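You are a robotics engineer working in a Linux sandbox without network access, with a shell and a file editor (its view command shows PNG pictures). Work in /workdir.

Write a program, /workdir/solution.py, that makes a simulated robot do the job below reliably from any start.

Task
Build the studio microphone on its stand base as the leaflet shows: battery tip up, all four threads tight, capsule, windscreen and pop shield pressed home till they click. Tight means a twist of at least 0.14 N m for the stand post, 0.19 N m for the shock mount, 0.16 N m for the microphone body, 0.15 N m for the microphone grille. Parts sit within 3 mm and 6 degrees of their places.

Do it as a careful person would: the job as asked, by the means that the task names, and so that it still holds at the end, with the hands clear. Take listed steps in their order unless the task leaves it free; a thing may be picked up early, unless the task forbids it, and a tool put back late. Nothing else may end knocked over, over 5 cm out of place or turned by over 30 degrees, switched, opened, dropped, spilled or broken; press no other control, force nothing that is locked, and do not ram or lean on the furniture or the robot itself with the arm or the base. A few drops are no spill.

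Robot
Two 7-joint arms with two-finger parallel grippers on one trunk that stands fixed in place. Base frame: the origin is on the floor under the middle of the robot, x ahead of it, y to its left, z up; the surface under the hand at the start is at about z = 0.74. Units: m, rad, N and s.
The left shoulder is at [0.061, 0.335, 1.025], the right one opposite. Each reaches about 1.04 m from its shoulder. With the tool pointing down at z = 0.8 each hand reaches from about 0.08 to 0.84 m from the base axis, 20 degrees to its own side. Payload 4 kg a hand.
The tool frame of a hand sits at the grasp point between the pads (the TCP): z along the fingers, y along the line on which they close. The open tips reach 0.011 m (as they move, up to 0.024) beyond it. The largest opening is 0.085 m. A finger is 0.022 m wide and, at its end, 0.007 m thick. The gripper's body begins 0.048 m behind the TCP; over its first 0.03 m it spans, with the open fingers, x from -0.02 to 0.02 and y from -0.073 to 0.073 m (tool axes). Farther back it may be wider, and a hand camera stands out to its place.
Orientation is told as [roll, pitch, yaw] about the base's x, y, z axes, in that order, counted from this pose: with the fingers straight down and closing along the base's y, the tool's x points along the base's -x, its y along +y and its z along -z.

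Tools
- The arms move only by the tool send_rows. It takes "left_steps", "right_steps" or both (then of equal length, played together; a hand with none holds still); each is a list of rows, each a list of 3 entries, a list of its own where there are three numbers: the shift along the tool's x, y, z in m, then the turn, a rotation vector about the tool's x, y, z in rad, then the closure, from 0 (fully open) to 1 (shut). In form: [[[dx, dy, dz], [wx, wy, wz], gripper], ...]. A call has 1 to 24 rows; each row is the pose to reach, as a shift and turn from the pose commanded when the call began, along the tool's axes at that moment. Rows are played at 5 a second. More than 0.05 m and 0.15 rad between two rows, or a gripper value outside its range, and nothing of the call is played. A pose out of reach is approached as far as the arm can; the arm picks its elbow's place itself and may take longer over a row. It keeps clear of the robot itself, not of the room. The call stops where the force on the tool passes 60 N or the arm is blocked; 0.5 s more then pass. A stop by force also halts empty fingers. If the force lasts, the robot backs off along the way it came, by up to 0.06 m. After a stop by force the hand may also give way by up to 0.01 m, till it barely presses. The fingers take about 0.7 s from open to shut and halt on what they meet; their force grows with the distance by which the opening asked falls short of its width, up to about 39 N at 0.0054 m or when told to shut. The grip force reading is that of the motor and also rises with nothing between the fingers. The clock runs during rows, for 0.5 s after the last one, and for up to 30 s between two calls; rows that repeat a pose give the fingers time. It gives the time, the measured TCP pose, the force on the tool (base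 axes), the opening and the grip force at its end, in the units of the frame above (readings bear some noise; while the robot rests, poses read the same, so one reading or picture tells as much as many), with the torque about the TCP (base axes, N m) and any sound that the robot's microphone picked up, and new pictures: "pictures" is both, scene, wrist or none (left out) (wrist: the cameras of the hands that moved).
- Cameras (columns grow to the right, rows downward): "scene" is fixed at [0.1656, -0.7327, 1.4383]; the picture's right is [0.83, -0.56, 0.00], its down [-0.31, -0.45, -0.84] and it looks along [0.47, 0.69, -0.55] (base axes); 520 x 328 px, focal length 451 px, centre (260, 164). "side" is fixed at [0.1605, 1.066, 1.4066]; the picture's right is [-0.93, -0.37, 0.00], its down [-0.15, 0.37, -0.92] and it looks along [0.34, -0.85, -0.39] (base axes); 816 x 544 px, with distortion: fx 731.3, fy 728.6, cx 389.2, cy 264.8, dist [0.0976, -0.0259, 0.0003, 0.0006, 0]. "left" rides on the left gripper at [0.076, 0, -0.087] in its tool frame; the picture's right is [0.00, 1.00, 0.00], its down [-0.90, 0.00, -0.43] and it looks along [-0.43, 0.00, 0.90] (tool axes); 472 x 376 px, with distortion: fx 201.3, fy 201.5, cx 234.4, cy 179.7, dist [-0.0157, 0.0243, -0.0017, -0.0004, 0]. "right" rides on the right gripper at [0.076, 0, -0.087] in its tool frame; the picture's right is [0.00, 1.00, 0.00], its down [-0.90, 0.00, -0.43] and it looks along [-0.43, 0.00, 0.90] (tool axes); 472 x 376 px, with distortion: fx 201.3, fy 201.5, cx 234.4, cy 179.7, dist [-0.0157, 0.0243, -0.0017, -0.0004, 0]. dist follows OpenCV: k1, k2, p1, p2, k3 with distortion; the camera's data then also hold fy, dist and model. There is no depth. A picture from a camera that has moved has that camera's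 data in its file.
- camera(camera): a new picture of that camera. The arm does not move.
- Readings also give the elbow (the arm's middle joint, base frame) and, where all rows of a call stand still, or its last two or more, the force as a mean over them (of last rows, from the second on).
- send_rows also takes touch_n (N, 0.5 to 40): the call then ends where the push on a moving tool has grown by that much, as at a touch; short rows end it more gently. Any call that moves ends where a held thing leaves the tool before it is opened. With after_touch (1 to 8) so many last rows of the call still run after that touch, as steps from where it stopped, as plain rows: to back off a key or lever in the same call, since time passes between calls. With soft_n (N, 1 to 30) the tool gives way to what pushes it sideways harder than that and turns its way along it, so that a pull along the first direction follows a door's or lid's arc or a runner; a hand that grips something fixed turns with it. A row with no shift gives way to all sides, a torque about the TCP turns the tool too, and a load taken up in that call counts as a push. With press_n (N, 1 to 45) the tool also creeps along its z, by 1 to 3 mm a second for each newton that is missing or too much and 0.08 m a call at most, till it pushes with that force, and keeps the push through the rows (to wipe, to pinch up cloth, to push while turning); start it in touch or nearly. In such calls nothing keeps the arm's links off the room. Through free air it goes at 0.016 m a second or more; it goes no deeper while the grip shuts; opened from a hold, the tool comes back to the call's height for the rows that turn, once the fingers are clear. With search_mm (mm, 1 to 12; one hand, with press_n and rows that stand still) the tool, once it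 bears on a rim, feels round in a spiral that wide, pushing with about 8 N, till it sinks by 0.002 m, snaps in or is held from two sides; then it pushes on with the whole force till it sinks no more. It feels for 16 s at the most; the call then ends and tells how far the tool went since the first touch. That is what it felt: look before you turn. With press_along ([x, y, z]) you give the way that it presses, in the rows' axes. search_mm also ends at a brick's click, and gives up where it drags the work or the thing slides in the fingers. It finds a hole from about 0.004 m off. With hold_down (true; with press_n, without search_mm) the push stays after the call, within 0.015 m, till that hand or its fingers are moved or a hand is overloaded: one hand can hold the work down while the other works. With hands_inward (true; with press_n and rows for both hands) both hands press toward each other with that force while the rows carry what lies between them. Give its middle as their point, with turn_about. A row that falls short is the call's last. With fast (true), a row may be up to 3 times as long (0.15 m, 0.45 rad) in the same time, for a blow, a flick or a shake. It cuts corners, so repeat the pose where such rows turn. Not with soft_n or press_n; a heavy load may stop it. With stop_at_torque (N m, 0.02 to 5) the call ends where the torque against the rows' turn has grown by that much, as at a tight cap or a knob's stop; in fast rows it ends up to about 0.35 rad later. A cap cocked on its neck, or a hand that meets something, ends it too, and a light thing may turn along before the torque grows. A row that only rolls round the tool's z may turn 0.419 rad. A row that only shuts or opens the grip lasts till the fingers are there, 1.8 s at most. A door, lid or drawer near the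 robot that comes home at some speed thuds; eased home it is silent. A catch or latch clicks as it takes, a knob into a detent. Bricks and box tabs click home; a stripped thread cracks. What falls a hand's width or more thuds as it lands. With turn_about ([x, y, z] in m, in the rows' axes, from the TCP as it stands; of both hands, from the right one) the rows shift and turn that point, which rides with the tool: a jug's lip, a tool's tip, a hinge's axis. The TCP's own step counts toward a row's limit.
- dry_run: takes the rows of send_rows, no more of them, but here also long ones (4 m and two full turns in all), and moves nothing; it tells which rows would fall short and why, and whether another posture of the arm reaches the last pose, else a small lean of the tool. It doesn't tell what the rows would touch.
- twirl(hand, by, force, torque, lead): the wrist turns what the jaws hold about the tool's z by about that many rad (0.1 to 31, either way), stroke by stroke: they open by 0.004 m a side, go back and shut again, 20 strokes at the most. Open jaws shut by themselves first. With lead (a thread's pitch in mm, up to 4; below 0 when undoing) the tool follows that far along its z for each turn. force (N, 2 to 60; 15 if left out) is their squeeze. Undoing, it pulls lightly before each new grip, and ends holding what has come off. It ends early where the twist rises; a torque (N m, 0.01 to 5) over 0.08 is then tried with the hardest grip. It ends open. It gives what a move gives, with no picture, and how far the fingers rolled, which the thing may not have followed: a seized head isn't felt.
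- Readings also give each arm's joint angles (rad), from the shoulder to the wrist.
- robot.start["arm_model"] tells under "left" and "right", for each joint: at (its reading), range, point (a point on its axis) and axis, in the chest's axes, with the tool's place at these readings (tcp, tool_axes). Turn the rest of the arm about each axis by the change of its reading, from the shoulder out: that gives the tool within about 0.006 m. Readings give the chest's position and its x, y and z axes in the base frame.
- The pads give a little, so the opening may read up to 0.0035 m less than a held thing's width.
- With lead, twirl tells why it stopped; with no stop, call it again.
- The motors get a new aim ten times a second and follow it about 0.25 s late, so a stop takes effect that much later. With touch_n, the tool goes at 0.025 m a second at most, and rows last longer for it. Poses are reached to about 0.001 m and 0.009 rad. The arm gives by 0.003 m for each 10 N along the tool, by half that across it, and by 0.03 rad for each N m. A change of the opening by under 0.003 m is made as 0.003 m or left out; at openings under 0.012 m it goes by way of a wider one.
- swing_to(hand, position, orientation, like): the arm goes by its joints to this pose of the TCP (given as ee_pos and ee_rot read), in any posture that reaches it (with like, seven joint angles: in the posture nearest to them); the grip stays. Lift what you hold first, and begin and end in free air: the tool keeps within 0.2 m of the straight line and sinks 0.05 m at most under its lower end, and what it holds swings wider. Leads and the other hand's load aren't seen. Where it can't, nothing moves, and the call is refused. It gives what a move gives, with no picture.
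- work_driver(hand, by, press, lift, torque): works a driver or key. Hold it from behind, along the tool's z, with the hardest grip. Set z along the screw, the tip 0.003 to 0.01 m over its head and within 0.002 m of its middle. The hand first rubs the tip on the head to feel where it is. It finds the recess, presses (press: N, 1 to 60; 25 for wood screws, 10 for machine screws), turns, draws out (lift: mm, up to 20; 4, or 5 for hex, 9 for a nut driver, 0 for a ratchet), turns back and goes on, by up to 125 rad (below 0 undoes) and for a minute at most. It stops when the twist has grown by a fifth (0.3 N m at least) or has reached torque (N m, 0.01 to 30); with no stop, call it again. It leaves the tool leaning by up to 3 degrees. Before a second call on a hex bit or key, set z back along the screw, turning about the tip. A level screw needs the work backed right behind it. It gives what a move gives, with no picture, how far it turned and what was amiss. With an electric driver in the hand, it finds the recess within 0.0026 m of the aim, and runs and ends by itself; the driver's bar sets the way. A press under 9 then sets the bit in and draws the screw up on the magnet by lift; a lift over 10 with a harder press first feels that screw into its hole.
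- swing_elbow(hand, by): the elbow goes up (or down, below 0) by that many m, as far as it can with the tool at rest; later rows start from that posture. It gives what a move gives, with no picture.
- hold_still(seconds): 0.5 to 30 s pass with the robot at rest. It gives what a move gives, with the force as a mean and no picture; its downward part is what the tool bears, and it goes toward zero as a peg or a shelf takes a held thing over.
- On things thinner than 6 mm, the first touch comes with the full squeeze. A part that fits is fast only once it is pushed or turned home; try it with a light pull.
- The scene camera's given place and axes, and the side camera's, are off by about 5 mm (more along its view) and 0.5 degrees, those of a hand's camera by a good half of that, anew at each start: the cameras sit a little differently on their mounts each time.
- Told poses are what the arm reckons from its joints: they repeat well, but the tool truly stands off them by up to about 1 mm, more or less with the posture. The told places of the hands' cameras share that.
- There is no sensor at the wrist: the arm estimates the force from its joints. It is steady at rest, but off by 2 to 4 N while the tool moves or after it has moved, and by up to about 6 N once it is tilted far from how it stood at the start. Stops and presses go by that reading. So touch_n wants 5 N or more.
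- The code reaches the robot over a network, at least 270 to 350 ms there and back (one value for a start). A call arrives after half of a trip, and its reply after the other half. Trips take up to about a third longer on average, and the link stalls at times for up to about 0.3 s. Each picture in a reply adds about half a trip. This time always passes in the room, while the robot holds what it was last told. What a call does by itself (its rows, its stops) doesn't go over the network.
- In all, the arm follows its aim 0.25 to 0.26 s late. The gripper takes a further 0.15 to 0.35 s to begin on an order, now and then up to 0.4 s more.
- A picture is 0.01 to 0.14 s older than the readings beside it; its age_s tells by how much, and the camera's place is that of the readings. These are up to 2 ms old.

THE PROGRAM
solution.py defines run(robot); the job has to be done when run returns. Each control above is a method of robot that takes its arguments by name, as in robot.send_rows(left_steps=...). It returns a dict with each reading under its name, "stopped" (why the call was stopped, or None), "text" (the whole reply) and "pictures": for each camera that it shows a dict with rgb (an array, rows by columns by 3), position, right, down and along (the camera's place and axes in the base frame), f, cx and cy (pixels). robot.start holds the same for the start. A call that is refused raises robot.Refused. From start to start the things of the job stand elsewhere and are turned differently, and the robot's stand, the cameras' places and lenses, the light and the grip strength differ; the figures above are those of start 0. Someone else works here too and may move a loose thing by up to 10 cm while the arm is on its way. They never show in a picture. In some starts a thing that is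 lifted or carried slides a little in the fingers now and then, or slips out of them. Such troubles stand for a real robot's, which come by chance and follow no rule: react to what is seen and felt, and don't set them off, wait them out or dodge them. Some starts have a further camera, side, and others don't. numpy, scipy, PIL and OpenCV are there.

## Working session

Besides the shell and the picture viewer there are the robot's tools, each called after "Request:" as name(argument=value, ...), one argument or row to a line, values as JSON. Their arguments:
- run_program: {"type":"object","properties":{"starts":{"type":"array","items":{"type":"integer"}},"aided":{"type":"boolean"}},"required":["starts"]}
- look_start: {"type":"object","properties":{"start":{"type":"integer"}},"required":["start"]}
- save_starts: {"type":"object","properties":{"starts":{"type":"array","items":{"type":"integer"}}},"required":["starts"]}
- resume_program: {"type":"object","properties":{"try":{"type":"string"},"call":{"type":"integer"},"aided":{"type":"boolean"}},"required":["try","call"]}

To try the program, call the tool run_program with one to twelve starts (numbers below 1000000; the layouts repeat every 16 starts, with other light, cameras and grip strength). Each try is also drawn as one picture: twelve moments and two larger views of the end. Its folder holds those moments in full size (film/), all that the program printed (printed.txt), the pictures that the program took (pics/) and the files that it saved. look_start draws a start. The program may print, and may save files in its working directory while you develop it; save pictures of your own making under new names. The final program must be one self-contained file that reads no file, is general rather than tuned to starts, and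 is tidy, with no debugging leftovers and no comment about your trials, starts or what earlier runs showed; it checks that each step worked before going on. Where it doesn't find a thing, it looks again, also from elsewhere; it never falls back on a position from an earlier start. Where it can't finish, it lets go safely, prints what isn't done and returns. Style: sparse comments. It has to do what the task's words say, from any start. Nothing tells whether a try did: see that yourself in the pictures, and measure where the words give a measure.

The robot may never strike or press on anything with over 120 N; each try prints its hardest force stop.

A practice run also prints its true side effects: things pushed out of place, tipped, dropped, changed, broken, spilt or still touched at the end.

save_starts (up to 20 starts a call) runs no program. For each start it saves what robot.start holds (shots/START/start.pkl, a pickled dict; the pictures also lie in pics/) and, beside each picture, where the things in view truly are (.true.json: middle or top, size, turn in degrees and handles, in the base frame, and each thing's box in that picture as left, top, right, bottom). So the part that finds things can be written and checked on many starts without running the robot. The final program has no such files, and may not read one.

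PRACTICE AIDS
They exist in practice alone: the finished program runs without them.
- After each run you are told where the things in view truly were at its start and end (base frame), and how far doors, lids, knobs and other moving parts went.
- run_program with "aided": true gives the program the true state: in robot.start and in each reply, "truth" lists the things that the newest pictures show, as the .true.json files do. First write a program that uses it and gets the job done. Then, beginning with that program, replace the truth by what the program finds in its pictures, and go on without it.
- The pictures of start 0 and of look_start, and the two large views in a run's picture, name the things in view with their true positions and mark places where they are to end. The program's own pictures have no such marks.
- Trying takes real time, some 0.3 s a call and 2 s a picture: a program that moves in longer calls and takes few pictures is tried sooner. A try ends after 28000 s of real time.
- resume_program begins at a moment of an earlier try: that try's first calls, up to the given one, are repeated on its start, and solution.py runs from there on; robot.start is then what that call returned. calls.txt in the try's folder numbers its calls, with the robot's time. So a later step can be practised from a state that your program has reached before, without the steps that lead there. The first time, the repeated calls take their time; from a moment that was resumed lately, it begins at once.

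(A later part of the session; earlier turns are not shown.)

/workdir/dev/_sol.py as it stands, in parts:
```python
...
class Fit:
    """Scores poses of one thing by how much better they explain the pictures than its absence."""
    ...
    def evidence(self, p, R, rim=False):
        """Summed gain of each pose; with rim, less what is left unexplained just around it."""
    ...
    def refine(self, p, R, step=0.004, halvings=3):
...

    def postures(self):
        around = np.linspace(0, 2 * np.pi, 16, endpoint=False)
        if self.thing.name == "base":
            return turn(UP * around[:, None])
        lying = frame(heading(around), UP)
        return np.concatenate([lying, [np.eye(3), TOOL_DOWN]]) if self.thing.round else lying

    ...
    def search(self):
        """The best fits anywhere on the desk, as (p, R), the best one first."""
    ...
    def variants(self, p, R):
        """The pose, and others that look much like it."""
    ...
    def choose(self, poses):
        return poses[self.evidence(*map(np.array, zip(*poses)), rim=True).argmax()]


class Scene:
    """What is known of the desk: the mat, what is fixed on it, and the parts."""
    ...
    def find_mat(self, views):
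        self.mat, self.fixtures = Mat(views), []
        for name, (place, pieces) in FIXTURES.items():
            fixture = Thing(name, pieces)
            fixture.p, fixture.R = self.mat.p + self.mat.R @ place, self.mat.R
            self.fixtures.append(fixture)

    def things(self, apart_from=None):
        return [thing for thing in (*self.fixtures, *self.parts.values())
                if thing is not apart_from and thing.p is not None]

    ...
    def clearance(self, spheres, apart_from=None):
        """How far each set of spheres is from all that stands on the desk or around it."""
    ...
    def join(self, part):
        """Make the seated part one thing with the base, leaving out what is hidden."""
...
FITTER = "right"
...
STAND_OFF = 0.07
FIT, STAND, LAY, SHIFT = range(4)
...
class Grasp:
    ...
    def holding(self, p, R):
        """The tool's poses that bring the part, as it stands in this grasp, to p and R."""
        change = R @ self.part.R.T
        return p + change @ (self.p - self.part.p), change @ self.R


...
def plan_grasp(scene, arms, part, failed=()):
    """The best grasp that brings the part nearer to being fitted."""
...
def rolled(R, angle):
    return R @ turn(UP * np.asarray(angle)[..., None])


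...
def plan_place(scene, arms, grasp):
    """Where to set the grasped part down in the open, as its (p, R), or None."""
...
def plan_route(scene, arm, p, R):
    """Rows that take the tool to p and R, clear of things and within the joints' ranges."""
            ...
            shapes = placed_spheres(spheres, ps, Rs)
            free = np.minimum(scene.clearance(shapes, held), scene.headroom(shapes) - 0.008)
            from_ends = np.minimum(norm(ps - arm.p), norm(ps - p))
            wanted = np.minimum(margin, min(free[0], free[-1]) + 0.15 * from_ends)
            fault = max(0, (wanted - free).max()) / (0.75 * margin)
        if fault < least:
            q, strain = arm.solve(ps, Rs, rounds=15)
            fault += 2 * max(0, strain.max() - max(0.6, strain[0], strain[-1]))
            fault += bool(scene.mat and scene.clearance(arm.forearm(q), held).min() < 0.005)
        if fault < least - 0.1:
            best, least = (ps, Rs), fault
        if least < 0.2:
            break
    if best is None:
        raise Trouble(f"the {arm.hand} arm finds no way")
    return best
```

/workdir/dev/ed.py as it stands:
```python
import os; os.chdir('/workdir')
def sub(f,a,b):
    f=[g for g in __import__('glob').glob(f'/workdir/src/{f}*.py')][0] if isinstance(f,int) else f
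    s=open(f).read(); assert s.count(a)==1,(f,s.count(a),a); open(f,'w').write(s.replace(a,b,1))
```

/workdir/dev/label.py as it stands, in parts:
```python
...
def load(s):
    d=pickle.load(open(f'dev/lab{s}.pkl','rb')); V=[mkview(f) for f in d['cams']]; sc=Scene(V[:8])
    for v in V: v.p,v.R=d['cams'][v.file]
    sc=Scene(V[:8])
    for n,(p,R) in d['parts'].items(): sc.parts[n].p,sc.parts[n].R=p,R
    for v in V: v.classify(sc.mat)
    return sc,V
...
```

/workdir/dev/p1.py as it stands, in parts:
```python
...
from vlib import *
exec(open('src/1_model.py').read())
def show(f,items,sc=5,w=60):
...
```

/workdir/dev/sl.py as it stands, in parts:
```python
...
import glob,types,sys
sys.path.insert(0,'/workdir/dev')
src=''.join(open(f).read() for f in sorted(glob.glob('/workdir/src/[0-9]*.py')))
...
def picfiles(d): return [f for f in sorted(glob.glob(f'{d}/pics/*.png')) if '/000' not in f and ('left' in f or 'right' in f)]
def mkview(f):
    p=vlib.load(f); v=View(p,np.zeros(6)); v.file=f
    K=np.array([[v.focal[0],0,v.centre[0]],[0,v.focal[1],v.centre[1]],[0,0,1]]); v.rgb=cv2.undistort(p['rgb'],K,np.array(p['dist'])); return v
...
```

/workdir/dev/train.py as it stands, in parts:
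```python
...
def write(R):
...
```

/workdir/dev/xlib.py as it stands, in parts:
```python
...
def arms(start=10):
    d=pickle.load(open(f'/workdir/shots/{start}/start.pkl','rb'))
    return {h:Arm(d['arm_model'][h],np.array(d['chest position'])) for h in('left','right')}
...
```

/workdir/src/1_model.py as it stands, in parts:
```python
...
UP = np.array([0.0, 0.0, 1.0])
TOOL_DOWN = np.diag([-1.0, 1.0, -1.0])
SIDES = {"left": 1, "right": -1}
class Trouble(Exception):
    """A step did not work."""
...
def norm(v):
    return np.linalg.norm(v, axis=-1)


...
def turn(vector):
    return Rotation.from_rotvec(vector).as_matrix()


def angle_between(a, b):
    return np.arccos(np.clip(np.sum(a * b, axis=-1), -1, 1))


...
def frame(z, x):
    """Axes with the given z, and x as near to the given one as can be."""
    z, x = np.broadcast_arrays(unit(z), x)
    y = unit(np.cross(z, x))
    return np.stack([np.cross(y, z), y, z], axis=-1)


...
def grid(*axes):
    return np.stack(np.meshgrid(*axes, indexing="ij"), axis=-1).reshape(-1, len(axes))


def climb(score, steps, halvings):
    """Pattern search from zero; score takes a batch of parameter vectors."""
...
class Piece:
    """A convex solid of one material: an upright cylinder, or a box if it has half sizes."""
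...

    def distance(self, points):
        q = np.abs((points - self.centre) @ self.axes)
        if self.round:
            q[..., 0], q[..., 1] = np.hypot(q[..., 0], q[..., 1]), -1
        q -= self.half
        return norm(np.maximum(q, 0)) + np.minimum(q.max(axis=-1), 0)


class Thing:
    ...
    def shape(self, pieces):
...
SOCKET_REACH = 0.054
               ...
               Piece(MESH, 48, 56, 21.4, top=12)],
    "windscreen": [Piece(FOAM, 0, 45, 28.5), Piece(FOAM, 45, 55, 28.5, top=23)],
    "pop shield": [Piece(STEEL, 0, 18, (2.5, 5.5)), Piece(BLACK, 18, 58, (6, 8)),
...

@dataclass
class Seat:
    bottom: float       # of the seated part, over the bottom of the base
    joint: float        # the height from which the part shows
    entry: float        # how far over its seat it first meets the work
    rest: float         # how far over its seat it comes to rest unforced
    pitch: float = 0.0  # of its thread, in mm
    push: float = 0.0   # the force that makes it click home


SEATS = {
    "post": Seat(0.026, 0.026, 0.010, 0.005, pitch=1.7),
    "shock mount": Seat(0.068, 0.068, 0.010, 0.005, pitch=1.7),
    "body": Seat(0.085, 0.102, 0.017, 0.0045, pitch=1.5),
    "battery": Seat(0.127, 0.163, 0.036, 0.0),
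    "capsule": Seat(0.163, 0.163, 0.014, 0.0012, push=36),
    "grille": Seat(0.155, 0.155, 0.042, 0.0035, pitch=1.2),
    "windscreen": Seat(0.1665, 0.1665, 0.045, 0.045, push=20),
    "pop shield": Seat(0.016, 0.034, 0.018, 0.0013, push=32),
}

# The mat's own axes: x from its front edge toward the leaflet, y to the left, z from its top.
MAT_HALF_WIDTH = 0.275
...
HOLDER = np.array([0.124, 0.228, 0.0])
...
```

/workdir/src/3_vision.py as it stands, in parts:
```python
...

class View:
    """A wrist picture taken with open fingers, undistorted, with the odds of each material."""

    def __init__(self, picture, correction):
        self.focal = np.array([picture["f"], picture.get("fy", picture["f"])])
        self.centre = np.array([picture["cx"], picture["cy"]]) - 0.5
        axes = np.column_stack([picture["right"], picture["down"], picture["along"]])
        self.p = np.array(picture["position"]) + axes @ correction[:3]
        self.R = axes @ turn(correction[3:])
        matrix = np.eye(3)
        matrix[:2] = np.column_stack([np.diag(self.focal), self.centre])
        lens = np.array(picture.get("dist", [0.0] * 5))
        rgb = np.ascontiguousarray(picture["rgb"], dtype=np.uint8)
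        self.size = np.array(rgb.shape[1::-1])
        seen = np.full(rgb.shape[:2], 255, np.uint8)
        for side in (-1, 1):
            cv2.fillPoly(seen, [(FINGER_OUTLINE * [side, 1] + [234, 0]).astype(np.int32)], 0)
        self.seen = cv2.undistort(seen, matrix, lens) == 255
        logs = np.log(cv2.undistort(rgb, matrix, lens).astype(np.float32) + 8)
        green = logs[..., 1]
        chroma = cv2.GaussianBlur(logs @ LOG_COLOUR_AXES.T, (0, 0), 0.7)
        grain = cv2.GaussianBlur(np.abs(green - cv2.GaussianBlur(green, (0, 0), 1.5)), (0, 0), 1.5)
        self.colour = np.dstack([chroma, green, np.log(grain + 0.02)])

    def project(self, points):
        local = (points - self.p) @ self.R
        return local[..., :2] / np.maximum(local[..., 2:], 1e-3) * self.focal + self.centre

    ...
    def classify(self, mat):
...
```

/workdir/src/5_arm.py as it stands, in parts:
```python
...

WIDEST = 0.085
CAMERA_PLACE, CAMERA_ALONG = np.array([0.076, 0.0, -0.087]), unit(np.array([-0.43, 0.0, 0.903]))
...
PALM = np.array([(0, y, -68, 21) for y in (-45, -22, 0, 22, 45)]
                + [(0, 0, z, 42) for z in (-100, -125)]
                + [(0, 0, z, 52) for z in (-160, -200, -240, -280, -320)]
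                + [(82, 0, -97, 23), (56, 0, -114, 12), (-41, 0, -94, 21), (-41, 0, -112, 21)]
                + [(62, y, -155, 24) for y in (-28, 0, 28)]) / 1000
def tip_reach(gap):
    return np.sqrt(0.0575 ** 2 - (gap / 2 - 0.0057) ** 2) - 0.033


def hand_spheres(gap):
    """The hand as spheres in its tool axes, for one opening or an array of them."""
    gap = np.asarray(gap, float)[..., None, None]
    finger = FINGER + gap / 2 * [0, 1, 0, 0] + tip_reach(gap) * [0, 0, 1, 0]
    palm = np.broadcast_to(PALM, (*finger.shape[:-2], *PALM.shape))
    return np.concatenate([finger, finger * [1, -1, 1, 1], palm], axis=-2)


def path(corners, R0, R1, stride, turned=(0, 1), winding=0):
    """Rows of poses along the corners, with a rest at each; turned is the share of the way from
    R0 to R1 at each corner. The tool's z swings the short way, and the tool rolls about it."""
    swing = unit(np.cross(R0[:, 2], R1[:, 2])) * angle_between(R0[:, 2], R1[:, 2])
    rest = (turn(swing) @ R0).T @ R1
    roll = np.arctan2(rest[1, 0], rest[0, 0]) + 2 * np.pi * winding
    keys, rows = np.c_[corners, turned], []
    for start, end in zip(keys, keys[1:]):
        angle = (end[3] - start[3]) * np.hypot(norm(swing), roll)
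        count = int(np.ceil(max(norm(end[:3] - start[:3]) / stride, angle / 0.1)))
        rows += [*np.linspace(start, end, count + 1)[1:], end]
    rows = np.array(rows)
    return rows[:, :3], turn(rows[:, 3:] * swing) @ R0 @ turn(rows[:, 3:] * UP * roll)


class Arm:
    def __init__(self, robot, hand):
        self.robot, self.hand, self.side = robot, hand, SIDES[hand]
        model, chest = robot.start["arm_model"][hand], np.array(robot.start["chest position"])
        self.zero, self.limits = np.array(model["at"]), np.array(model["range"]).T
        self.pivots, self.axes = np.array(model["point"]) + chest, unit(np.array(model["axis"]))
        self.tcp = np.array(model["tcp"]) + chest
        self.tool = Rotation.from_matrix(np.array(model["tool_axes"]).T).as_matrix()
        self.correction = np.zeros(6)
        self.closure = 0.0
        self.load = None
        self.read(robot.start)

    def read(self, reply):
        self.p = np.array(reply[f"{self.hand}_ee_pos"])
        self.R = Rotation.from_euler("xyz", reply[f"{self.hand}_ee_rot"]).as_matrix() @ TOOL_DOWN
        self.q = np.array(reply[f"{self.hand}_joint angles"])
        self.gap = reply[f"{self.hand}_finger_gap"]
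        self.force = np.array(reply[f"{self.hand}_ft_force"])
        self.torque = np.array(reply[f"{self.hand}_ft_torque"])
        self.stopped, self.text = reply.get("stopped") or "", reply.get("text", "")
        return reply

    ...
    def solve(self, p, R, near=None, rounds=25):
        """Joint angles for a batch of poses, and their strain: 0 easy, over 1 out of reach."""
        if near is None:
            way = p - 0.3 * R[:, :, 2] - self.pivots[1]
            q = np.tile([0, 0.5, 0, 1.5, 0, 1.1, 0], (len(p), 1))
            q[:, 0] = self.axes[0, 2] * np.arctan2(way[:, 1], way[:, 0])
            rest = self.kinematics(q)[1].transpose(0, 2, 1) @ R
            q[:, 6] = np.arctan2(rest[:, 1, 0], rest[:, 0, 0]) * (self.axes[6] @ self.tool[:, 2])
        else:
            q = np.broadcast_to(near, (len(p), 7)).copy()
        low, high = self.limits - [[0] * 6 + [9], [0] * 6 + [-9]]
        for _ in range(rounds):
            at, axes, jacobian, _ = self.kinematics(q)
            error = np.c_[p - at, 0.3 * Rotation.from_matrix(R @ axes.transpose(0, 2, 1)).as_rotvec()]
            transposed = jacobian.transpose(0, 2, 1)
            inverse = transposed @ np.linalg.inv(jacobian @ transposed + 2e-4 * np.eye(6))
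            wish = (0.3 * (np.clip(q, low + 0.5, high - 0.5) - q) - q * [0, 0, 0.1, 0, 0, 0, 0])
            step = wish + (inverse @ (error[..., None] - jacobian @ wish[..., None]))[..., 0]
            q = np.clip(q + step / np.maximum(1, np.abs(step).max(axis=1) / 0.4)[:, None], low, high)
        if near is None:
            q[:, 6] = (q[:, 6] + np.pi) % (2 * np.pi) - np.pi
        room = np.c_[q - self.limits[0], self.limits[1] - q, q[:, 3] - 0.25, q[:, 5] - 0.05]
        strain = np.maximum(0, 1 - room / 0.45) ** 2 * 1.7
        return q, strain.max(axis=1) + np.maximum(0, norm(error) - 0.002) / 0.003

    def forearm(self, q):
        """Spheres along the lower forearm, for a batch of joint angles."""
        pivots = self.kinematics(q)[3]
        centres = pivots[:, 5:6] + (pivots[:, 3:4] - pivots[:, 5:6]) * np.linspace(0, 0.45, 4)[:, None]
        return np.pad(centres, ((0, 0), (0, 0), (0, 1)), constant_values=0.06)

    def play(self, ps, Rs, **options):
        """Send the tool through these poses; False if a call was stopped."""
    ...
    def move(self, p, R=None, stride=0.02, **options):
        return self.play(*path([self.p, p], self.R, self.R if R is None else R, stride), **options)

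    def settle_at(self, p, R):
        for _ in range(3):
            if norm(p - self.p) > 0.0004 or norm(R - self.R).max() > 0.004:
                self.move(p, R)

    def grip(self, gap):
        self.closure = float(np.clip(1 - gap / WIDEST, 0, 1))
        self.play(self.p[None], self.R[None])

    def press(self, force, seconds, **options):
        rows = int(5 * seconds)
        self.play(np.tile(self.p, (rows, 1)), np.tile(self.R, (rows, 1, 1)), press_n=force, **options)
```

View /tmp/m.png

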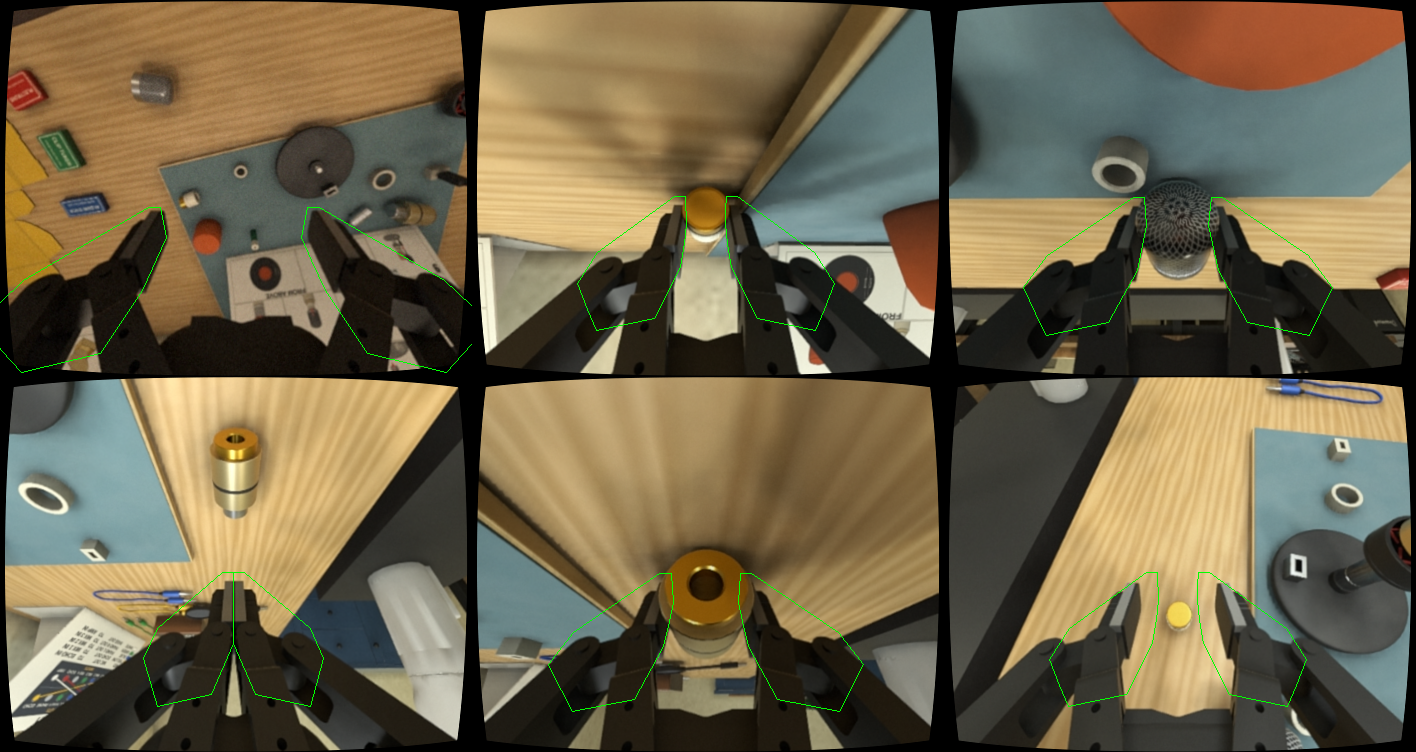

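```bash
cd /workdir; export OMP_NUM_THREADS=1 OPENBLAS_NUM_THREADS=1; python3 - <<'E'
import sys; sys.path.insert(0,'dev')
from ed import *
# hand model moves to the model file
s=open('src/5_arm.py').read()
a=s.index('WIDEST ='); b=s.index('def path(')
hand=s[a:b]; open('src/5_arm.py','w').write(s[:a]+s[b:])
open('src/1_model.py','a').write('\n'+hand.rstrip()+'\n')
s=open('src/3_vision.py').read()
a=s.index('class View:'); b=s.index('        logs = np.log(')
s='''PALM_ROW = 285


class View:
    """A wrist picture, undistorted, with the odds of each material at each pixel."""

    def __init__(self, picture, correction, gap):
        self.focal = np.array([picture["f"], picture.get("fy", picture["f"])])
        self.centre = np.array([picture["cx"], picture["cy"]]) - 0.5
        self.told_p = np.array(picture["position"])
        self.told_R = np.column_stack([picture["right"], picture["down"], picture["along"]])
        matrix = np.eye(3)
        matrix[:2] = np.column_stack([np.diag(self.focal), self.centre])
        lens = np.array(picture.get("dist", [0.0] * 5))
        rgb = np.ascontiguousarray(picture["rgb"], dtype=np.uint8)
        self.size = np.array(rgb.shape[1::-1])
        seen = cv2.undistort(np.full(rgb.shape[:2], 255, np.uint8), matrix, lens)
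        seen[PALM_ROW:] = 0
        self.p, self.R = CAMERA_PLACE, frame(CAMERA_ALONG, [0, 1, 0])
        for finger in hand_spheres(gap)[:-len(PALM), :3].reshape(2, -1, 3):
            outline = cv2.convexHull(self.project(finger).astype(np.int32))
            cv2.polylines(cv2.fillConvexPoly(seen, outline, 0), [outline], True, 0, 14)
        self.seen = seen == 255
        self.aim(correction)
'''+s[b:]
open('src/3_vision.py','w').write(s)
sub(3,'''    def project(self''','''    def aim(self, correction):
        """Place the camera, given its shift and turn from where it is told to be."""
        self.p = self.told_p + self.told_R @ correction[:3]
        self.R = self.told_R @ turn(correction[3:])

    def project(self''')
sub('dev/sl.py','def mkview(f):','def mkview(f,gap=.085,c=np.zeros(6)):')
sub('dev/sl.py','View(p,np.zeros(6))','View(p,c,gap)')
sub(1,'"windscreen": [Piece(FOAM','"windscreen": [Piece(BLACK, 0, 0, 18), Piece(FOAM')
s=open('src/1_model.py').read()
a=s.index('@dataclass\nclass Seat'); b=s.index("# The mat's own axes")
s=s[:a]+'''@dataclass
class Seat:
    bottom: float       # of the seated part, over the bottom of the base
    joint: float        # the height from which the part shows
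    inside: float       # this near its seat, the part has passed every rim
    pitch: float = 0.0  # of its thread, in mm
    push: float = 0.0   # a force that makes it click home


SEATS = {
    "post": Seat(0.026, 0.026, 0.0075, pitch=1.7),
    "shock mount": Seat(0.068, 0.068, 0.0075, pitch=1.7),
    "body": Seat(0.085, 0.102, 0.008, pitch=1.5),
    "battery": Seat(0.127, 0.163, 0.03),
    "capsule": Seat(0.163, 0.163, 0.005, push=36),
    "grille": Seat(0.155, 0.155, 0.0058, pitch=1.2),
    "windscreen": Seat(0.1665, 0.1665, 0.06, push=20),
    "pop shield": Seat(0.016, 0.034, 0.011, push=34),
}

'''+s[b:]
open('src/1_model.py','w').write(s)
sub(4,'''    def postures(self):''','''    def slide(self, p, R, rise=False, spin=False):
        """The best fit that is only shifted sideways, and perhaps raised or spun."""
        free = np.flatnonzero([True, True, rise, spin])

        def poses(changes):
            changes = changes @ np.eye(4)[free]
            return p + changes[:, :3], turn(UP * changes[:, 3:] / SOCKET_REACH) @ R

        best, _ = climb(lambda changes: self.evidence(*poses(changes)), [0.003] * len(free), 4)
        ps, Rs = poses(best[None])
        return ps[0], Rs[0]

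    def postures(self):''')
sub(5,'''        self.closure = 0.0
''','''        self.closure, self.heard = 0.0, ""
''')
sub(5,'''        self.stopped, self.text = reply.get("stopped") or "", reply.get("text", "")
''','''        self.stopped = reply.get("stopped") or ""
        self.heard += " ".join(line for line in reply["text"].splitlines() if line.startswith("heard"))
''')
sub(5,"room = np.c_[q - self.limits[0], self.limits[1] - q, q[:, 3] - 0.25, q[:, 5] - 0.05]","room = np.c_[q - self.limits[0], self.limits[1] - q, 1.6 - q[:, 0], q[:, 3] - 0.25, q[:, 5] - 0.05]")
sub(6,"fault += bool(scene.mat and scene.clearance(arm.forearm(q), held).min() < 0.005)","fault += bool(scene.mat and scene.clearance(arm.forearm(q), held).min() < -0.005)")
E
cat > src/7_job.py <<'E'


# ---------------------------------------------------------------- the job

# For each hand: x, y toward its own side, pitch, and yaw toward its own side.
SURVEY = ((0.43, 0.26, 0, 15), (0.47, 0.02, 0, 0), (0.62, 0.08, -12, 0), (0.62, 0.30, -12, 20))
SURVEY_HEIGHT = 1.02
SEARCH_ORDER = ("pop shield", "base", "windscreen", "shock mount", "body", "grille", "capsule",
                "battery", "post")
SURE = 0.35
TIGHT = 0.35
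PROBES = sorted(grid(*[np.arange(-2, 3) * 0.0018] * 2, [0]), key=norm)[:21]


class Job:
    def __init__(self, robot):
        self.robot, self.scene = robot, Scene()
        self.arms = {hand: Arm(robot, hand) for hand in SIDES}
        self.fitted = []

    # ------------------------------------------------------------ moving

    def travel(self, arm, p, R):
        for other in self.arms.values():
            if other is not arm:
                self.park(other)
        self.drive(arm, p, R)

    def drive(self, arm, p, R):
        for _ in range(3):
            if not arm.play(*plan_route(self.scene, arm, p, R)):
                raise Trouble(f"the {arm.hand} arm was stopped on its way: {arm.stopped}")
            if norm(p - arm.p) < 0.012 and norm(R - arm.R).max() < 0.05:
                return
        raise Trouble(f"the {arm.hand} arm did not get there")

    def park(self, arm):
        p = np.array([0.32, 0.52 * arm.side, 1.1])
        if norm(p - arm.p) > 0.03:
            self.drive(arm, p, turn(UP * 1.6 * arm.side) @ TOOL_DOWN)

    def facing(self, arm, p, roll):
        """The upright tool at p, rolled from the middle of the wrist's range."""
        outward = p - arm.pivots[1]
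        return rolled(frame(-UP, outward), roll)

    # ------------------------------------------------------------ seeing

    def look(self, arm):
        view = View(self.robot.camera(camera=arm.hand)["pictures"][arm.hand], arm.correction, arm.gap)
        if self.scene.mat:
            view.classify(self.scene.mat)
        return view

    def survey(self):
        """Look over the whole desk for the parts whose places are not known."""
        scene, views = self.scene, []
        for arm in self.arms.values():
            for x, y, pitch, yaw in SURVEY:
                R = Rotation.from_euler("yz", [pitch, yaw * arm.side], degrees=True).as_matrix()
                self.travel(arm, np.array([x, y * arm.side, SURVEY_HEIGHT]), R @ TOOL_DOWN)
                views.append(self.look(arm))
        if not scene.mat:
            scene.find_mat(views)
            for view in views:
                view.classify(scene.mat)
        lost = [scene.parts[name] for name in SEARCH_ORDER
                if name in scene.parts and scene.parts[name].p is None]
        for part in lost:
            fit = Fit(scene, part, views)
            pose = fit.refine(scene.mat.p + scene.mat.R @ HOLDER, scene.mat.R)
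            if part.name != "pop shield" or fit.quality(*pose) < SURE:
                pose = fit.search()
            part.p, part.R = pose
        for part in lost:
            fit = Fit(scene, part, views)
            part.p, part.R = fit.refine(part.p, part.R, 0.002, 2)
            if fit.quality(part.p, part.R) < SURE / 2:
                part.p = None

    def review(self, view, target):
        """Bring the loose parts up to date by a close view; those that have gone are lost."""
        for part in sorted(self.scene.things(), key=lambda part: part is not target):
            if part in self.scene.fixtures or part in self.fitted or norm(part.middle - view.p) > 0.35:
                continue
            fit = Fit(self.scene, part, [view])
            pose = fit.refine(part.p, part.R)
            if part is target:
                pose = fit.choose([fit.refine(*variant, 0.002, 2) for variant in fit.variants(*pose)])
                if fit.quality(*pose) < 2 * SURE or part.moved_by(*pose) > 0.008:
                    pose = fit.choose([pose, fit.search()])
            quality = fit.quality(*pose)
            if quality > SURE and (part is target or part.moved_by(*pose) < 0.012):
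                part.p, part.R = pose
            elif part is target or fit.quality(part.p, part.R) < -SURE:
                part.p = None

    def calibrate(self, arm):
        """Find how the camera sits on its mount from how the base seems to move between views."""
        base, views = self.scene.base, []
        for roll, height, x, y in ((-2.1, 0.22, 0, 0), (-2.1, 0.1, 0, 0.05), (0, 0.1, -0.06, 0),
                                   (0, 0.22, 0, 0), (2.1, 0.22, 0, 0), (2.1, 0.1, 0, -0.05)):
            R = self.facing(arm, base.p, roll)
            self.travel(arm, base.p + R @ [x, y, -height], R)
            views.append(self.look(arm))
        for _ in range(2):
            rows, places = [], []
            for view in views:
                place, base.R = Fit(self.scene, base, [view]).slide(base.p, base.R, spin=True)
                ray = place + 0.012 * UP - view.p
                onto_desk = (np.eye(3) - np.outer(ray, UP) / ray[2])[:2]
                shifts = onto_desk @ np.c_[view.R, np.cross(view.R.T, ray).T]
                rows.append(np.c_[-shifts, np.eye(2)] / 0.0003)
                places.append((place - base.p)[:2] / 0.0003)
            prior = np.eye(6, 8) / np.array([0.003, 0.003, 0.004, 0.006, 0.006, 0.006])[:, None]
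            change = np.linalg.lstsq(np.concatenate([*rows, prior]),
                                     np.concatenate([*places, -prior[:, :6] @ arm.correction]),
                                     rcond=None)[0]
            arm.correction = arm.correction + change[:6]
            base.p = base.p + [*change[6:], 0]
            for view in views:
                view.aim(arm.correction)

    def look_down_on_work(self, arm, height):
        """Two views from opposite sides, whose errors cancel; the base is placed anew by them."""
        base, views = self.scene.base, []
        for roll in sorted((-np.pi / 2, np.pi / 2), key=lambda roll: -np.trace(
                self.facing(arm, base.p, roll).T @ arm.R)):
            self.travel(arm, base.p + UP * height, self.facing(arm, base.p, roll))
            views.append(self.look(arm))
        fit = Fit(self.scene, base, views)
        pose = fit.slide(base.p, base.R, spin=True)
        if fit.quality(*pose) < SURE:
            raise Trouble("the base is not where it was")
        base.p, base.R = pose
        return views

    # ------------------------------------------------------------ handling

    def approach(self, part, failed):
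        """Bring a hand before the part, with a grasp planned on a look from there."""
        arm = None
        for _ in range(8):
            if any(thing.p is None for thing in self.scene.parts.values()):
                self.survey()
            if part.p is None:
                raise Trouble(f"the {part.name} was not found")
            grasp = plan_grasp(self.scene, self.arms, part, failed)
            near = norm(grasp.before - grasp.arm.p) < 0.03 and norm(grasp.R - grasp.arm.R).max() < 0.4
            self.travel(grasp.arm, grasp.before, grasp.R)
            if grasp.arm is arm and near:
                return grasp
            arm = grasp.arm
            self.review(self.look(arm), part)
        raise Trouble(f"the {part.name} could not be made out")

    def close_on(self, grasp):
        arm = grasp.arm
        arm.grip(grasp.width - 0.005 if grasp.part.name == "windscreen" else 0)
        if not -0.008 < arm.gap - grasp.width < 0.003:
            raise Trouble(f"the fingers did not close on the {grasp.part.name}")

    def pick(self, grasp):
        arm, part = grasp.arm, grasp.part
        arm.grip(grasp.opening)
        arm.settle_at(grasp.before, grasp.R)
        arm.move(grasp.p, grasp.R, 0.005, touch_n=10)
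        if norm(grasp.p - arm.p) > 0.004:
            raise Trouble(f"the hand met something near the {part.name}")
        self.close_on(grasp)
        if grasp.use == FIT and part.round:
            arm.grip(grasp.width + 0.008)
            arm.move(grasp.p, rolled(grasp.R, np.pi / 2))
            self.close_on(grasp)
            part.p, part.R = np.r_[arm.p[:2], self.scene.mat.height(part.p)], np.eye(3)
        grasp.p, grasp.R, arm.load = arm.p, arm.R, grasp
        if not arm.move(arm.p + 0.03 * UP, stride=0.01):
            raise Trouble(f"the {part.name} did not come up")

    def let_go(self, arm, opening):
        """Open the fingers and draw them back."""
        arm.load = None
        arm.grip(min(opening, WIDEST))
        arm.move(arm.p - STAND_OFF * arm.R[:, 2])
        arm.grip(WIDEST)

    def set_down(self, grasp):
        arm, part = grasp.arm, grasp.part
        place = plan_place(self.scene, self.arms, grasp)
        if place is None:
            raise Trouble(f"there is no room for the {part.name}")
        p, R = grasp.holding(*place)
        self.travel(arm, p + 0.025 * UP, R)
        arm.move(p + 0.012 * UP, R)
        arm.move(p - 0.012 * UP, R, 0.002, touch_n=14 if part is self.scene.base else 5)
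        part.p, part.R = place
        self.let_go(arm, grasp.width + 0.02)

    def fetch(self, part):
        """Take the part in the grasp that fits it, standing it up first if need be; the base is
        only set down in its working place."""
        failed = []
        for _ in range(10):
            grasp = self.approach(part, failed)
            try:
                self.pick(grasp)
                if grasp.use == FIT:
                    return grasp
                self.set_down(grasp)
                failed.clear()
                if part is self.scene.base:
                    return grasp
            except Trouble as trouble:
                print(trouble)
                failed.append(grasp)
                self.let_go(grasp.arm, grasp.opening)
        raise Trouble(f"the {part.name} could not be taken")

    # ------------------------------------------------------------ fitting

    def insert(self, grasp):
        """Lower the part into its place, trying nearby if it lands on a rim."""
        arm, part, seat = grasp.arm, grasp.part, SEATS[grasp.part.name]
        p, R = grasp.holding(*self.scene.seat(part))
        over = (self.scene.base.length if part.round else seat.joint) - seat.bottom
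        if part.round:
            Rs = rolled(grasp.R, np.linspace(-np.pi, np.pi, 13))
            strain = arm.solve(np.tile(p, (13, 1)), Rs)[1]
            R = frame(-UP, Rs[np.argmin(strain + 0.1 * norm(Rs - grasp.R).max(axis=1))][:, 0])
        self.travel(arm, p + UP * (over + 0.02), R)
        height = over + 0.003
        for offset in PROBES:
            arm.settle_at(p + offset + UP * (height + 0.004), R)
            arm.move(p + offset - 0.004 * UP, R, 0.002, touch_n=5)
            height = arm.p[2] - p[2]
            if height < seat.inside:
                return
            arm.move(arm.p + 0.006 * UP, R)
        raise Trouble(f"the {part.name} did not go in")

    def screw(self, arm, part):
        rolled_by = 0
        while rolled_by < 11 * np.pi:
            reply = arm.read(self.robot.twirl(hand=arm.hand, by=4 * np.pi, force=15, torque=TIGHT,
                                              lead=SEATS[part.name].pitch))
            rolled_by += abs(reply["fingers rolled"])
            if "twist" in arm.stopped:
                return
            if arm.stopped:
                break
        raise Trouble(f"the {part.name} did not tighten")

    def push_home(self, arm, part):
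        """Press on the part's top with the closed fingertips till it clicks."""
        top = self.scene.seat(part)[0] + UP * (part.length + tip_reach(0))
        R = frame(-UP, arm.R[:, 0])
        arm.grip(0)
        arm.move(np.r_[top[:2], arm.p[2]], R)
        arm.move(top - 0.003 * UP, R, 0.004, touch_n=6)
        for share in (0.7, 1):
            if "snap" not in arm.heard:
                arm.press(share * SEATS[part.name].push, 2)
        arm.move(top + 0.04 * UP, R)
        arm.grip(WIDEST)
        if "snap" not in arm.heard:
            raise Trouble(f"the {part.name} did not click")

    def fit(self, part):
        scene, seat = self.scene, SEATS[part.name]
        grasp = self.fetch(part)
        arm = grasp.arm
        arm.heard = ""
        self.insert(grasp)
        part.p, part.R = scene.seat(part)
        if seat.pitch:
            self.screw(arm, part)
        self.let_go(arm, grasp.width + 0.008)
        if seat.push:
            self.push_home(arm, part)
        views = self.look_down_on_work(self.arms[FITTER], max(seat.bottom + part.length, scene.base.length) + 0.05)
        part.p, part.R = scene.seat(part)
        fit = Fit(scene, part, views)
        pose = fit.slide(part.p, part.R, rise=True)
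        print(part.name, "seen off its seat by", ((pose[0] - part.p) * 1e3).round(1), round(fit.quality(*pose), 2))
        scene.join(part)
        self.fitted.append(part)

    def build(self):
        base = self.scene.base
        self.fetch(base)
        self.fitted.append(base)
        for arm in self.arms.values():
            self.calibrate(arm)
        for name in SEATS:
            self.fit(self.scene.parts[name])
        for arm in self.arms.values():
            self.park(arm)


def run(robot):
    job = Job(robot)
    try:
        job.build()
    except (Trouble, robot.Refused) as trouble:
        print(trouble)
E
python3 - <<'E'
import sys; sys.path.insert(0,'/workdir/dev')
from ed import *
sub(1,'''    def distance(self, points):
        """Signed''','''    def moved_by(self, p, R):
        """How far its ends would be from where they are."""
        return max(norm(p - self.p), norm(p - self.p + (R[:, 2] - self.axis) * self.length))

    def distance(self, points):
        """Signed''')
E
cat > dev/hook.py <<'E'


# ================= dev hooks
import pickle, time, traceback, os
FULL={'base':'stand base','post':'stand post','shock mount':'shock mount','body':'microphone body','battery':'microphone battery','capsule':'microphone capsule','grille':'microphone grille','windscreen':'foam windscreen','pop shield':'pop shield'}
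LOG=open('log.txt','a'); TRUTH={}; ST={'n':0,'t':0}
_print=print
def log(*a):
    with np.printoptions(precision=3,suppress=True,linewidth=200): _print('%3d %4.0f'%(ST['n'],ST['t']),*a,file=LOG,flush=True)
def print(*a): log('PRINT',*a); _print(*[str(x)[:150] for x in a])
def mm(v): return '('+' '.join('%.1f'%(x*1e3) for x in np.ravel(v))+')'
class Spy:
    def __init__(s,r): s.r=r; s.start=r.start; s.Refused=r.Refused
    def __getattr__(s,name):
        def call(**kw):
            ST['n']+=1; o=getattr(s.r,name)(**kw); ST['t']=o.get('time_s',ST['t'])
            if name=='camera':
                TRUTH.clear()
                for t in o.get('truth') or []: TRUTH[t['name']]=t
                ST['truth']=dict(TRUTH)
            extra=[l[:130] for l in o['text'].split('\n') if not l.startswith(('left_','right_','chest','time_s')) and 'joints allow' not in l and 'as much as was asked' not in l]
            if extra and name!='camera': log('   ',name,extra)
            return o
        return call
def err(part,p=None,R=None):
    t=TRUTH.get(FULL[part.name]); p=part.p if p is None else p; R=part.R if R is None else R
    if p is None: return 'LOST'+(' true %s tilt %d'%(t['centre'],t['tilt']) if t else '')
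    L=.036 if part.name=='base' else part.length; m=p+R[:,2]*L/2; tilt=np.degrees(angle_between(R[:,2],UP))
    s='at %s tilt %.0f'%(mm(m),tilt)
    if t:
        s+=' err %s dtilt %.0f'%(mm(m-t['centre']),tilt-t['tilt'])
        if part.name=='base': s+=' dyaw %.1f'%((np.degrees(np.arctan2(R[1,0],R[0,0]))-t['yaw']+90+180)%360-180)
    return s
def after(cls,name,fn):
    old=getattr(cls,name)
    def new(s,*a,**k):
        r=old(s,*a,**k); fn(s,r,*a,**k); return r
    setattr(cls,name,new)
def before(cls,name,fn):
    old=getattr(cls,name)
    def new(s,*a,**k):
        fn(s,*a,**k); return old(s,*a,**k)
    setattr(cls,name,new)
def _look(s,v,arm):
    pickle.dump(dict(n=ST['n'],hand=arm.hand,gap=arm.gap,corr=arm.correction,truth=ST.get('truth'),mat=s.scene.mat and (s.scene.mat.p,s.scene.mat.R),parts={n:(t.p,t.R) for n,t in s.scene.parts.items()},load=arm.load and arm.load.part.name),open('looks.pkl','ab'))
after(Job,'look',_look)
after(Job,'survey',lambda s,r,*a,**k:log('survey lost:',[n for n,t in s.scene.parts.items() if t.p is None]))
def _rev(s,r,v,t):
    q=Fit(s.scene,t,v if isinstance(v,list) else [v]).quality(t.p,t.R) if t.p is not None else 0
    log('review',t.name,err(t),'q %.1f'%q,[n for n,o in s.scene.parts.items() if o.p is None and o is not t] or '')
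after(Job,'review',_rev)
after(Job,'calibrate',lambda s,r,a:log('calib',a.hand,mm(a.correction),err(s.scene.base)))
after(Job,'look_down_on_work',lambda s,r,*a,**k:log('tower',err(s.scene.base)))
before(Job,'pick',lambda s,g:log('pick',g.part.name,g.arm.hand[0],'FSLX'[g.use],'a%.0f lean %.0f m%.0f cost %.1f'%(np.degrees(angle_between(-g.R[:,2],g.part.axis)),np.degrees(angle_between(-g.R[:,2],UP)),(g.opening-g.width)*500,getattr(g,'total',0))))
after(Arm,'grip',lambda s,r,gap:gap<s.gap-.002 and log('    gap %.1f F'%(s.gap*1e3),s.force))
def _drive(s,r,arm,p,R):
    q=arm.solve(arm.p[None],arm.R[None])[0][0]
    if np.abs(q-arm.q).max()>.5: log('    posture',arm.hand,arm.q,'model',q)
after(Job,'drive',_drive)
def _move(s,r,p,R=None,stride=0,**k):
    if 'touch_n' in k and not r: log('    touch short by',mm(s.p-p),'F',s.force)
after(Arm,'move',_move)
after(Arm,'press',lambda s,r,f,*a,**k:log('    press',f,mm(s.p),s.force))
after(Job,'set_down',lambda s,r,g:log('set',g.part.name,mm(g.part.p)))
def _save(s,part):
    st=dict(scene=s.scene,fitted=s.fitted,arms={h:{k:v for k,v in vars(a).items() if k!='robot'} for h,a in s.arms.items()})
    class P(pickle.Pickler):
        def reducer_override(p,o):
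            if type(o).__name__ in('Scene','Thing','Piece','Mat'): return (str,(type(o).__name__,)) if False else (dict,((('__cls',type(o).__name__),),),None,None,iter(vars(o).items()))
            return NotImplemented
    P(open('state%03d.pkl'%ST['n'],'wb')).dump(st); log('== fit',part.name)
before(Job,'fit',_save)
def _revive(o,memo):
    if isinstance(o,dict) and '__cls' in o:
        if id(o) not in memo:
            memo[id(o)]=x=object.__new__(globals()[o['__cls']])
            for k,v in o.items():
                if k!='__cls': setattr(x,k,_revive(v,memo))
        return memo[id(o)]
    if isinstance(o,dict): return {k:_revive(v,memo) for k,v in o.items()}
    if isinstance(o,list): return [_revive(v,memo) for v in o]
    return o
_run=run
def run(robot):
    t0=time.time(); robot=Spy(robot)
    try:
        if RESUME:
            raw=pickle.load(open(RESUME,'rb')); st=_revive(raw,{}); ST['n']=int(RESUME[-7:-4])
            def init(s,r):
                s.robot=r; s.scene=st['scene']; s.fitted=st['fitted']; s.arms={}
                for h in SIDES: s.arms[h]=a=object.__new__(Arm); vars(a).update(st['arms'][h]); a.robot=r
            Job.__init__=init
        _run(robot)
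    except Exception:
        log(traceback.format_exc()); _print(traceback.format_exc()[-600:])
    log('end real %.0f cpu %.0f'%(time.time()-t0,time.process_time()))
E
cat > dev/mk.sh <<'E'
#!/bin/bash
# mk.sh [clean | state.pkl]
cd /workdir; cat src/[0-9]*.py > solution.py
if [ "$1" != clean ]; then echo -e "\nRESUME='$1'" >> solution.py; cat dev/hook.py >> solution.py; [ -f dev/extra.py ] && cat dev/extra.py >> solution.py; fi
python3 -m py_compile solution.py && wc -l solution.py
E
chmod +x dev/mk.sh; dev/mk.sh; time python3 dev/t2.py 0 3
```

```text
1347 solution.py
          pop shield|         base|   windscreen|  shock mount|         body|       grille|      capsule|      battery|         post
 0  6s    3    0 2.6|   2   -3 3.1|   2    0 3.1|   3    0 2.4|   1   -0 2.6|   2   -1 2.3|   3   -0 2.2|   1    0 2.3|   2    0 1.9
 3  7s    2    0 2.3|   1    0 3.0|   3    0 3.1|   2    5 2.1|   2   -5 1.9|   3   -1 2.4|   2    5 2.0|   2    2 2.0|   6*  -4 1.9
real	0m6.960s
user	0m12.174s
sys	0m0.993s
```

Request:
run_program(
  starts=[0],
  aided=true,
)

```text
start 0: the program ran to its end; ended at 1989 s after 693 calls; force stops 0; side effects: none; picture: runs/021_start0/film.png
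truly, at the start (base frame, m): stand base middle [0.546, 0.045, 0.766], turned 112.0 degrees; microphone battery middle [0.737, 0.115, 0.777], turned -111.0 degrees; stand post middle [0.628, -0.08, 0.763], turned -160.0 degrees; shock mount middle [0.741, -0.021, 0.769], turned -29.0 degrees; microphone body middle [0.74, 0.228, 0.774], turned -103.0 degrees; microphone capsule middle [0.745, -0.155, 0.765], turned 79.0 degrees; microphone grille middle [0.776, -0.377, 0.762], turned 82.0 degrees; foam windscreen middle [0.643, -0.208, 0.779], turned -98.0 degrees; pop shield middle [0.687, 0.265, 0.861], turned -89.0 degrees
truly, at the end (base frame, m): stand base middle [0.449, -0.05, 0.758], turned 24.0 degrees; microphone battery middle [0.449, -0.051, 0.892], turned -89.0 degrees; stand post middle [0.449, -0.05, 0.792], turned -94.0 degrees; shock mount middle [0.449, -0.05, 0.825], turned -42.0 degrees; microphone body middle [0.449, -0.05, 0.864], turned 131.0 degrees; microphone capsule middle [0.449, -0.05, 0.92], turned 124.0 degrees; microphone grille middle [0.449, -0.05, 0.923], turned 174.0 degrees; foam windscreen middle [0.449, -0.05, 0.934], turned -65.0 degrees; pop shield middle [0.576, 0.138, 0.873], turned -73.0 degrees; leaflet middle [0.845, -0.02, 0.89], turned -73.0 degrees; microphone board middle [0.763, -0.045, 0.763], turned -73.0 degrees; mailer left front ear middle [0.366, -0.55, 0.741], turned to -0.0 degrees (shut 90.0, open 0.0); plectrum tin middle [0.378, -0.38, 0.748], turned -84.0 degrees; mailer left wall top middle [0.463, -0.51, 0.741], turned to 0.0 degrees (shut 90.0, open 0.0); mailer left outer wall middle [0.463, -0.545, 0.741], turned to 0.0 degrees (shut 90.0, open 0.0); mailer left inner wall middle [0.463,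 -0.476, 0.741], turned to 0.0 degrees (shut 90.0, open 0.0)
truly, parts that move: mailer left front ear turns from 90 (shut) to 0 (open) degrees: -0 at the start, -0 to -0 on the way, -0 at the end; mailer left wall top turns from 90 (shut) to 0 (open) degrees: 0 at the start, 0 to 0 on the way, 0 at the end; mailer left outer wall turns from 90 (shut) to 0 (open) degrees: 0 at the start, 0 to 0 on the way, 0 at the end; mailer left inner wall turns from 90 (shut) to 0 (open) degrees: 0 at the start, 0 to 0 on the way, 0 at the end; mailer front wall turns from 90 (shut) to 0 (open) degrees: 0 at the start, 0 to 0 on the way, 0 at the end; mailer left back ear turns from 90 (shut) to 0 (open) degrees: 0 at the start, 0 to 0 on the way, 0 at the end; mailer left lid wing turns from 90 (shut) to 0 (open) degrees: 0 at the start, 0 to 0 on the way, 0 at the end; mailer tuck flap turns from 90 (shut) to 0 (open) degrees: -0 at the start, -0 to -0 on the way, -0 at the end
post seen off its seat by [0.4 0.  3. ] 0.83
shock mount seen off its seat by [ 0.2 -0.2 -5.9] 1.6
body seen off its seat by [ 0.   0.  -3.8] 1.13
battery seen off its seat by [ 0.6  0.  -0.2] 0.61
capsule seen off its seat by [ 0.2  0.4 -3.4] 0.75
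grille seen off its seat by [ 1.1 -0.8 -4. ] 1.8
windscreen seen off its seat by [ 0.   0.  -4.9] 2.35
the fingers did not close on the pop shield
the left arm was stopped on its way: stopped in row 20 (left hand): the held thing left the tool; the commanded pose is now the measured one
```

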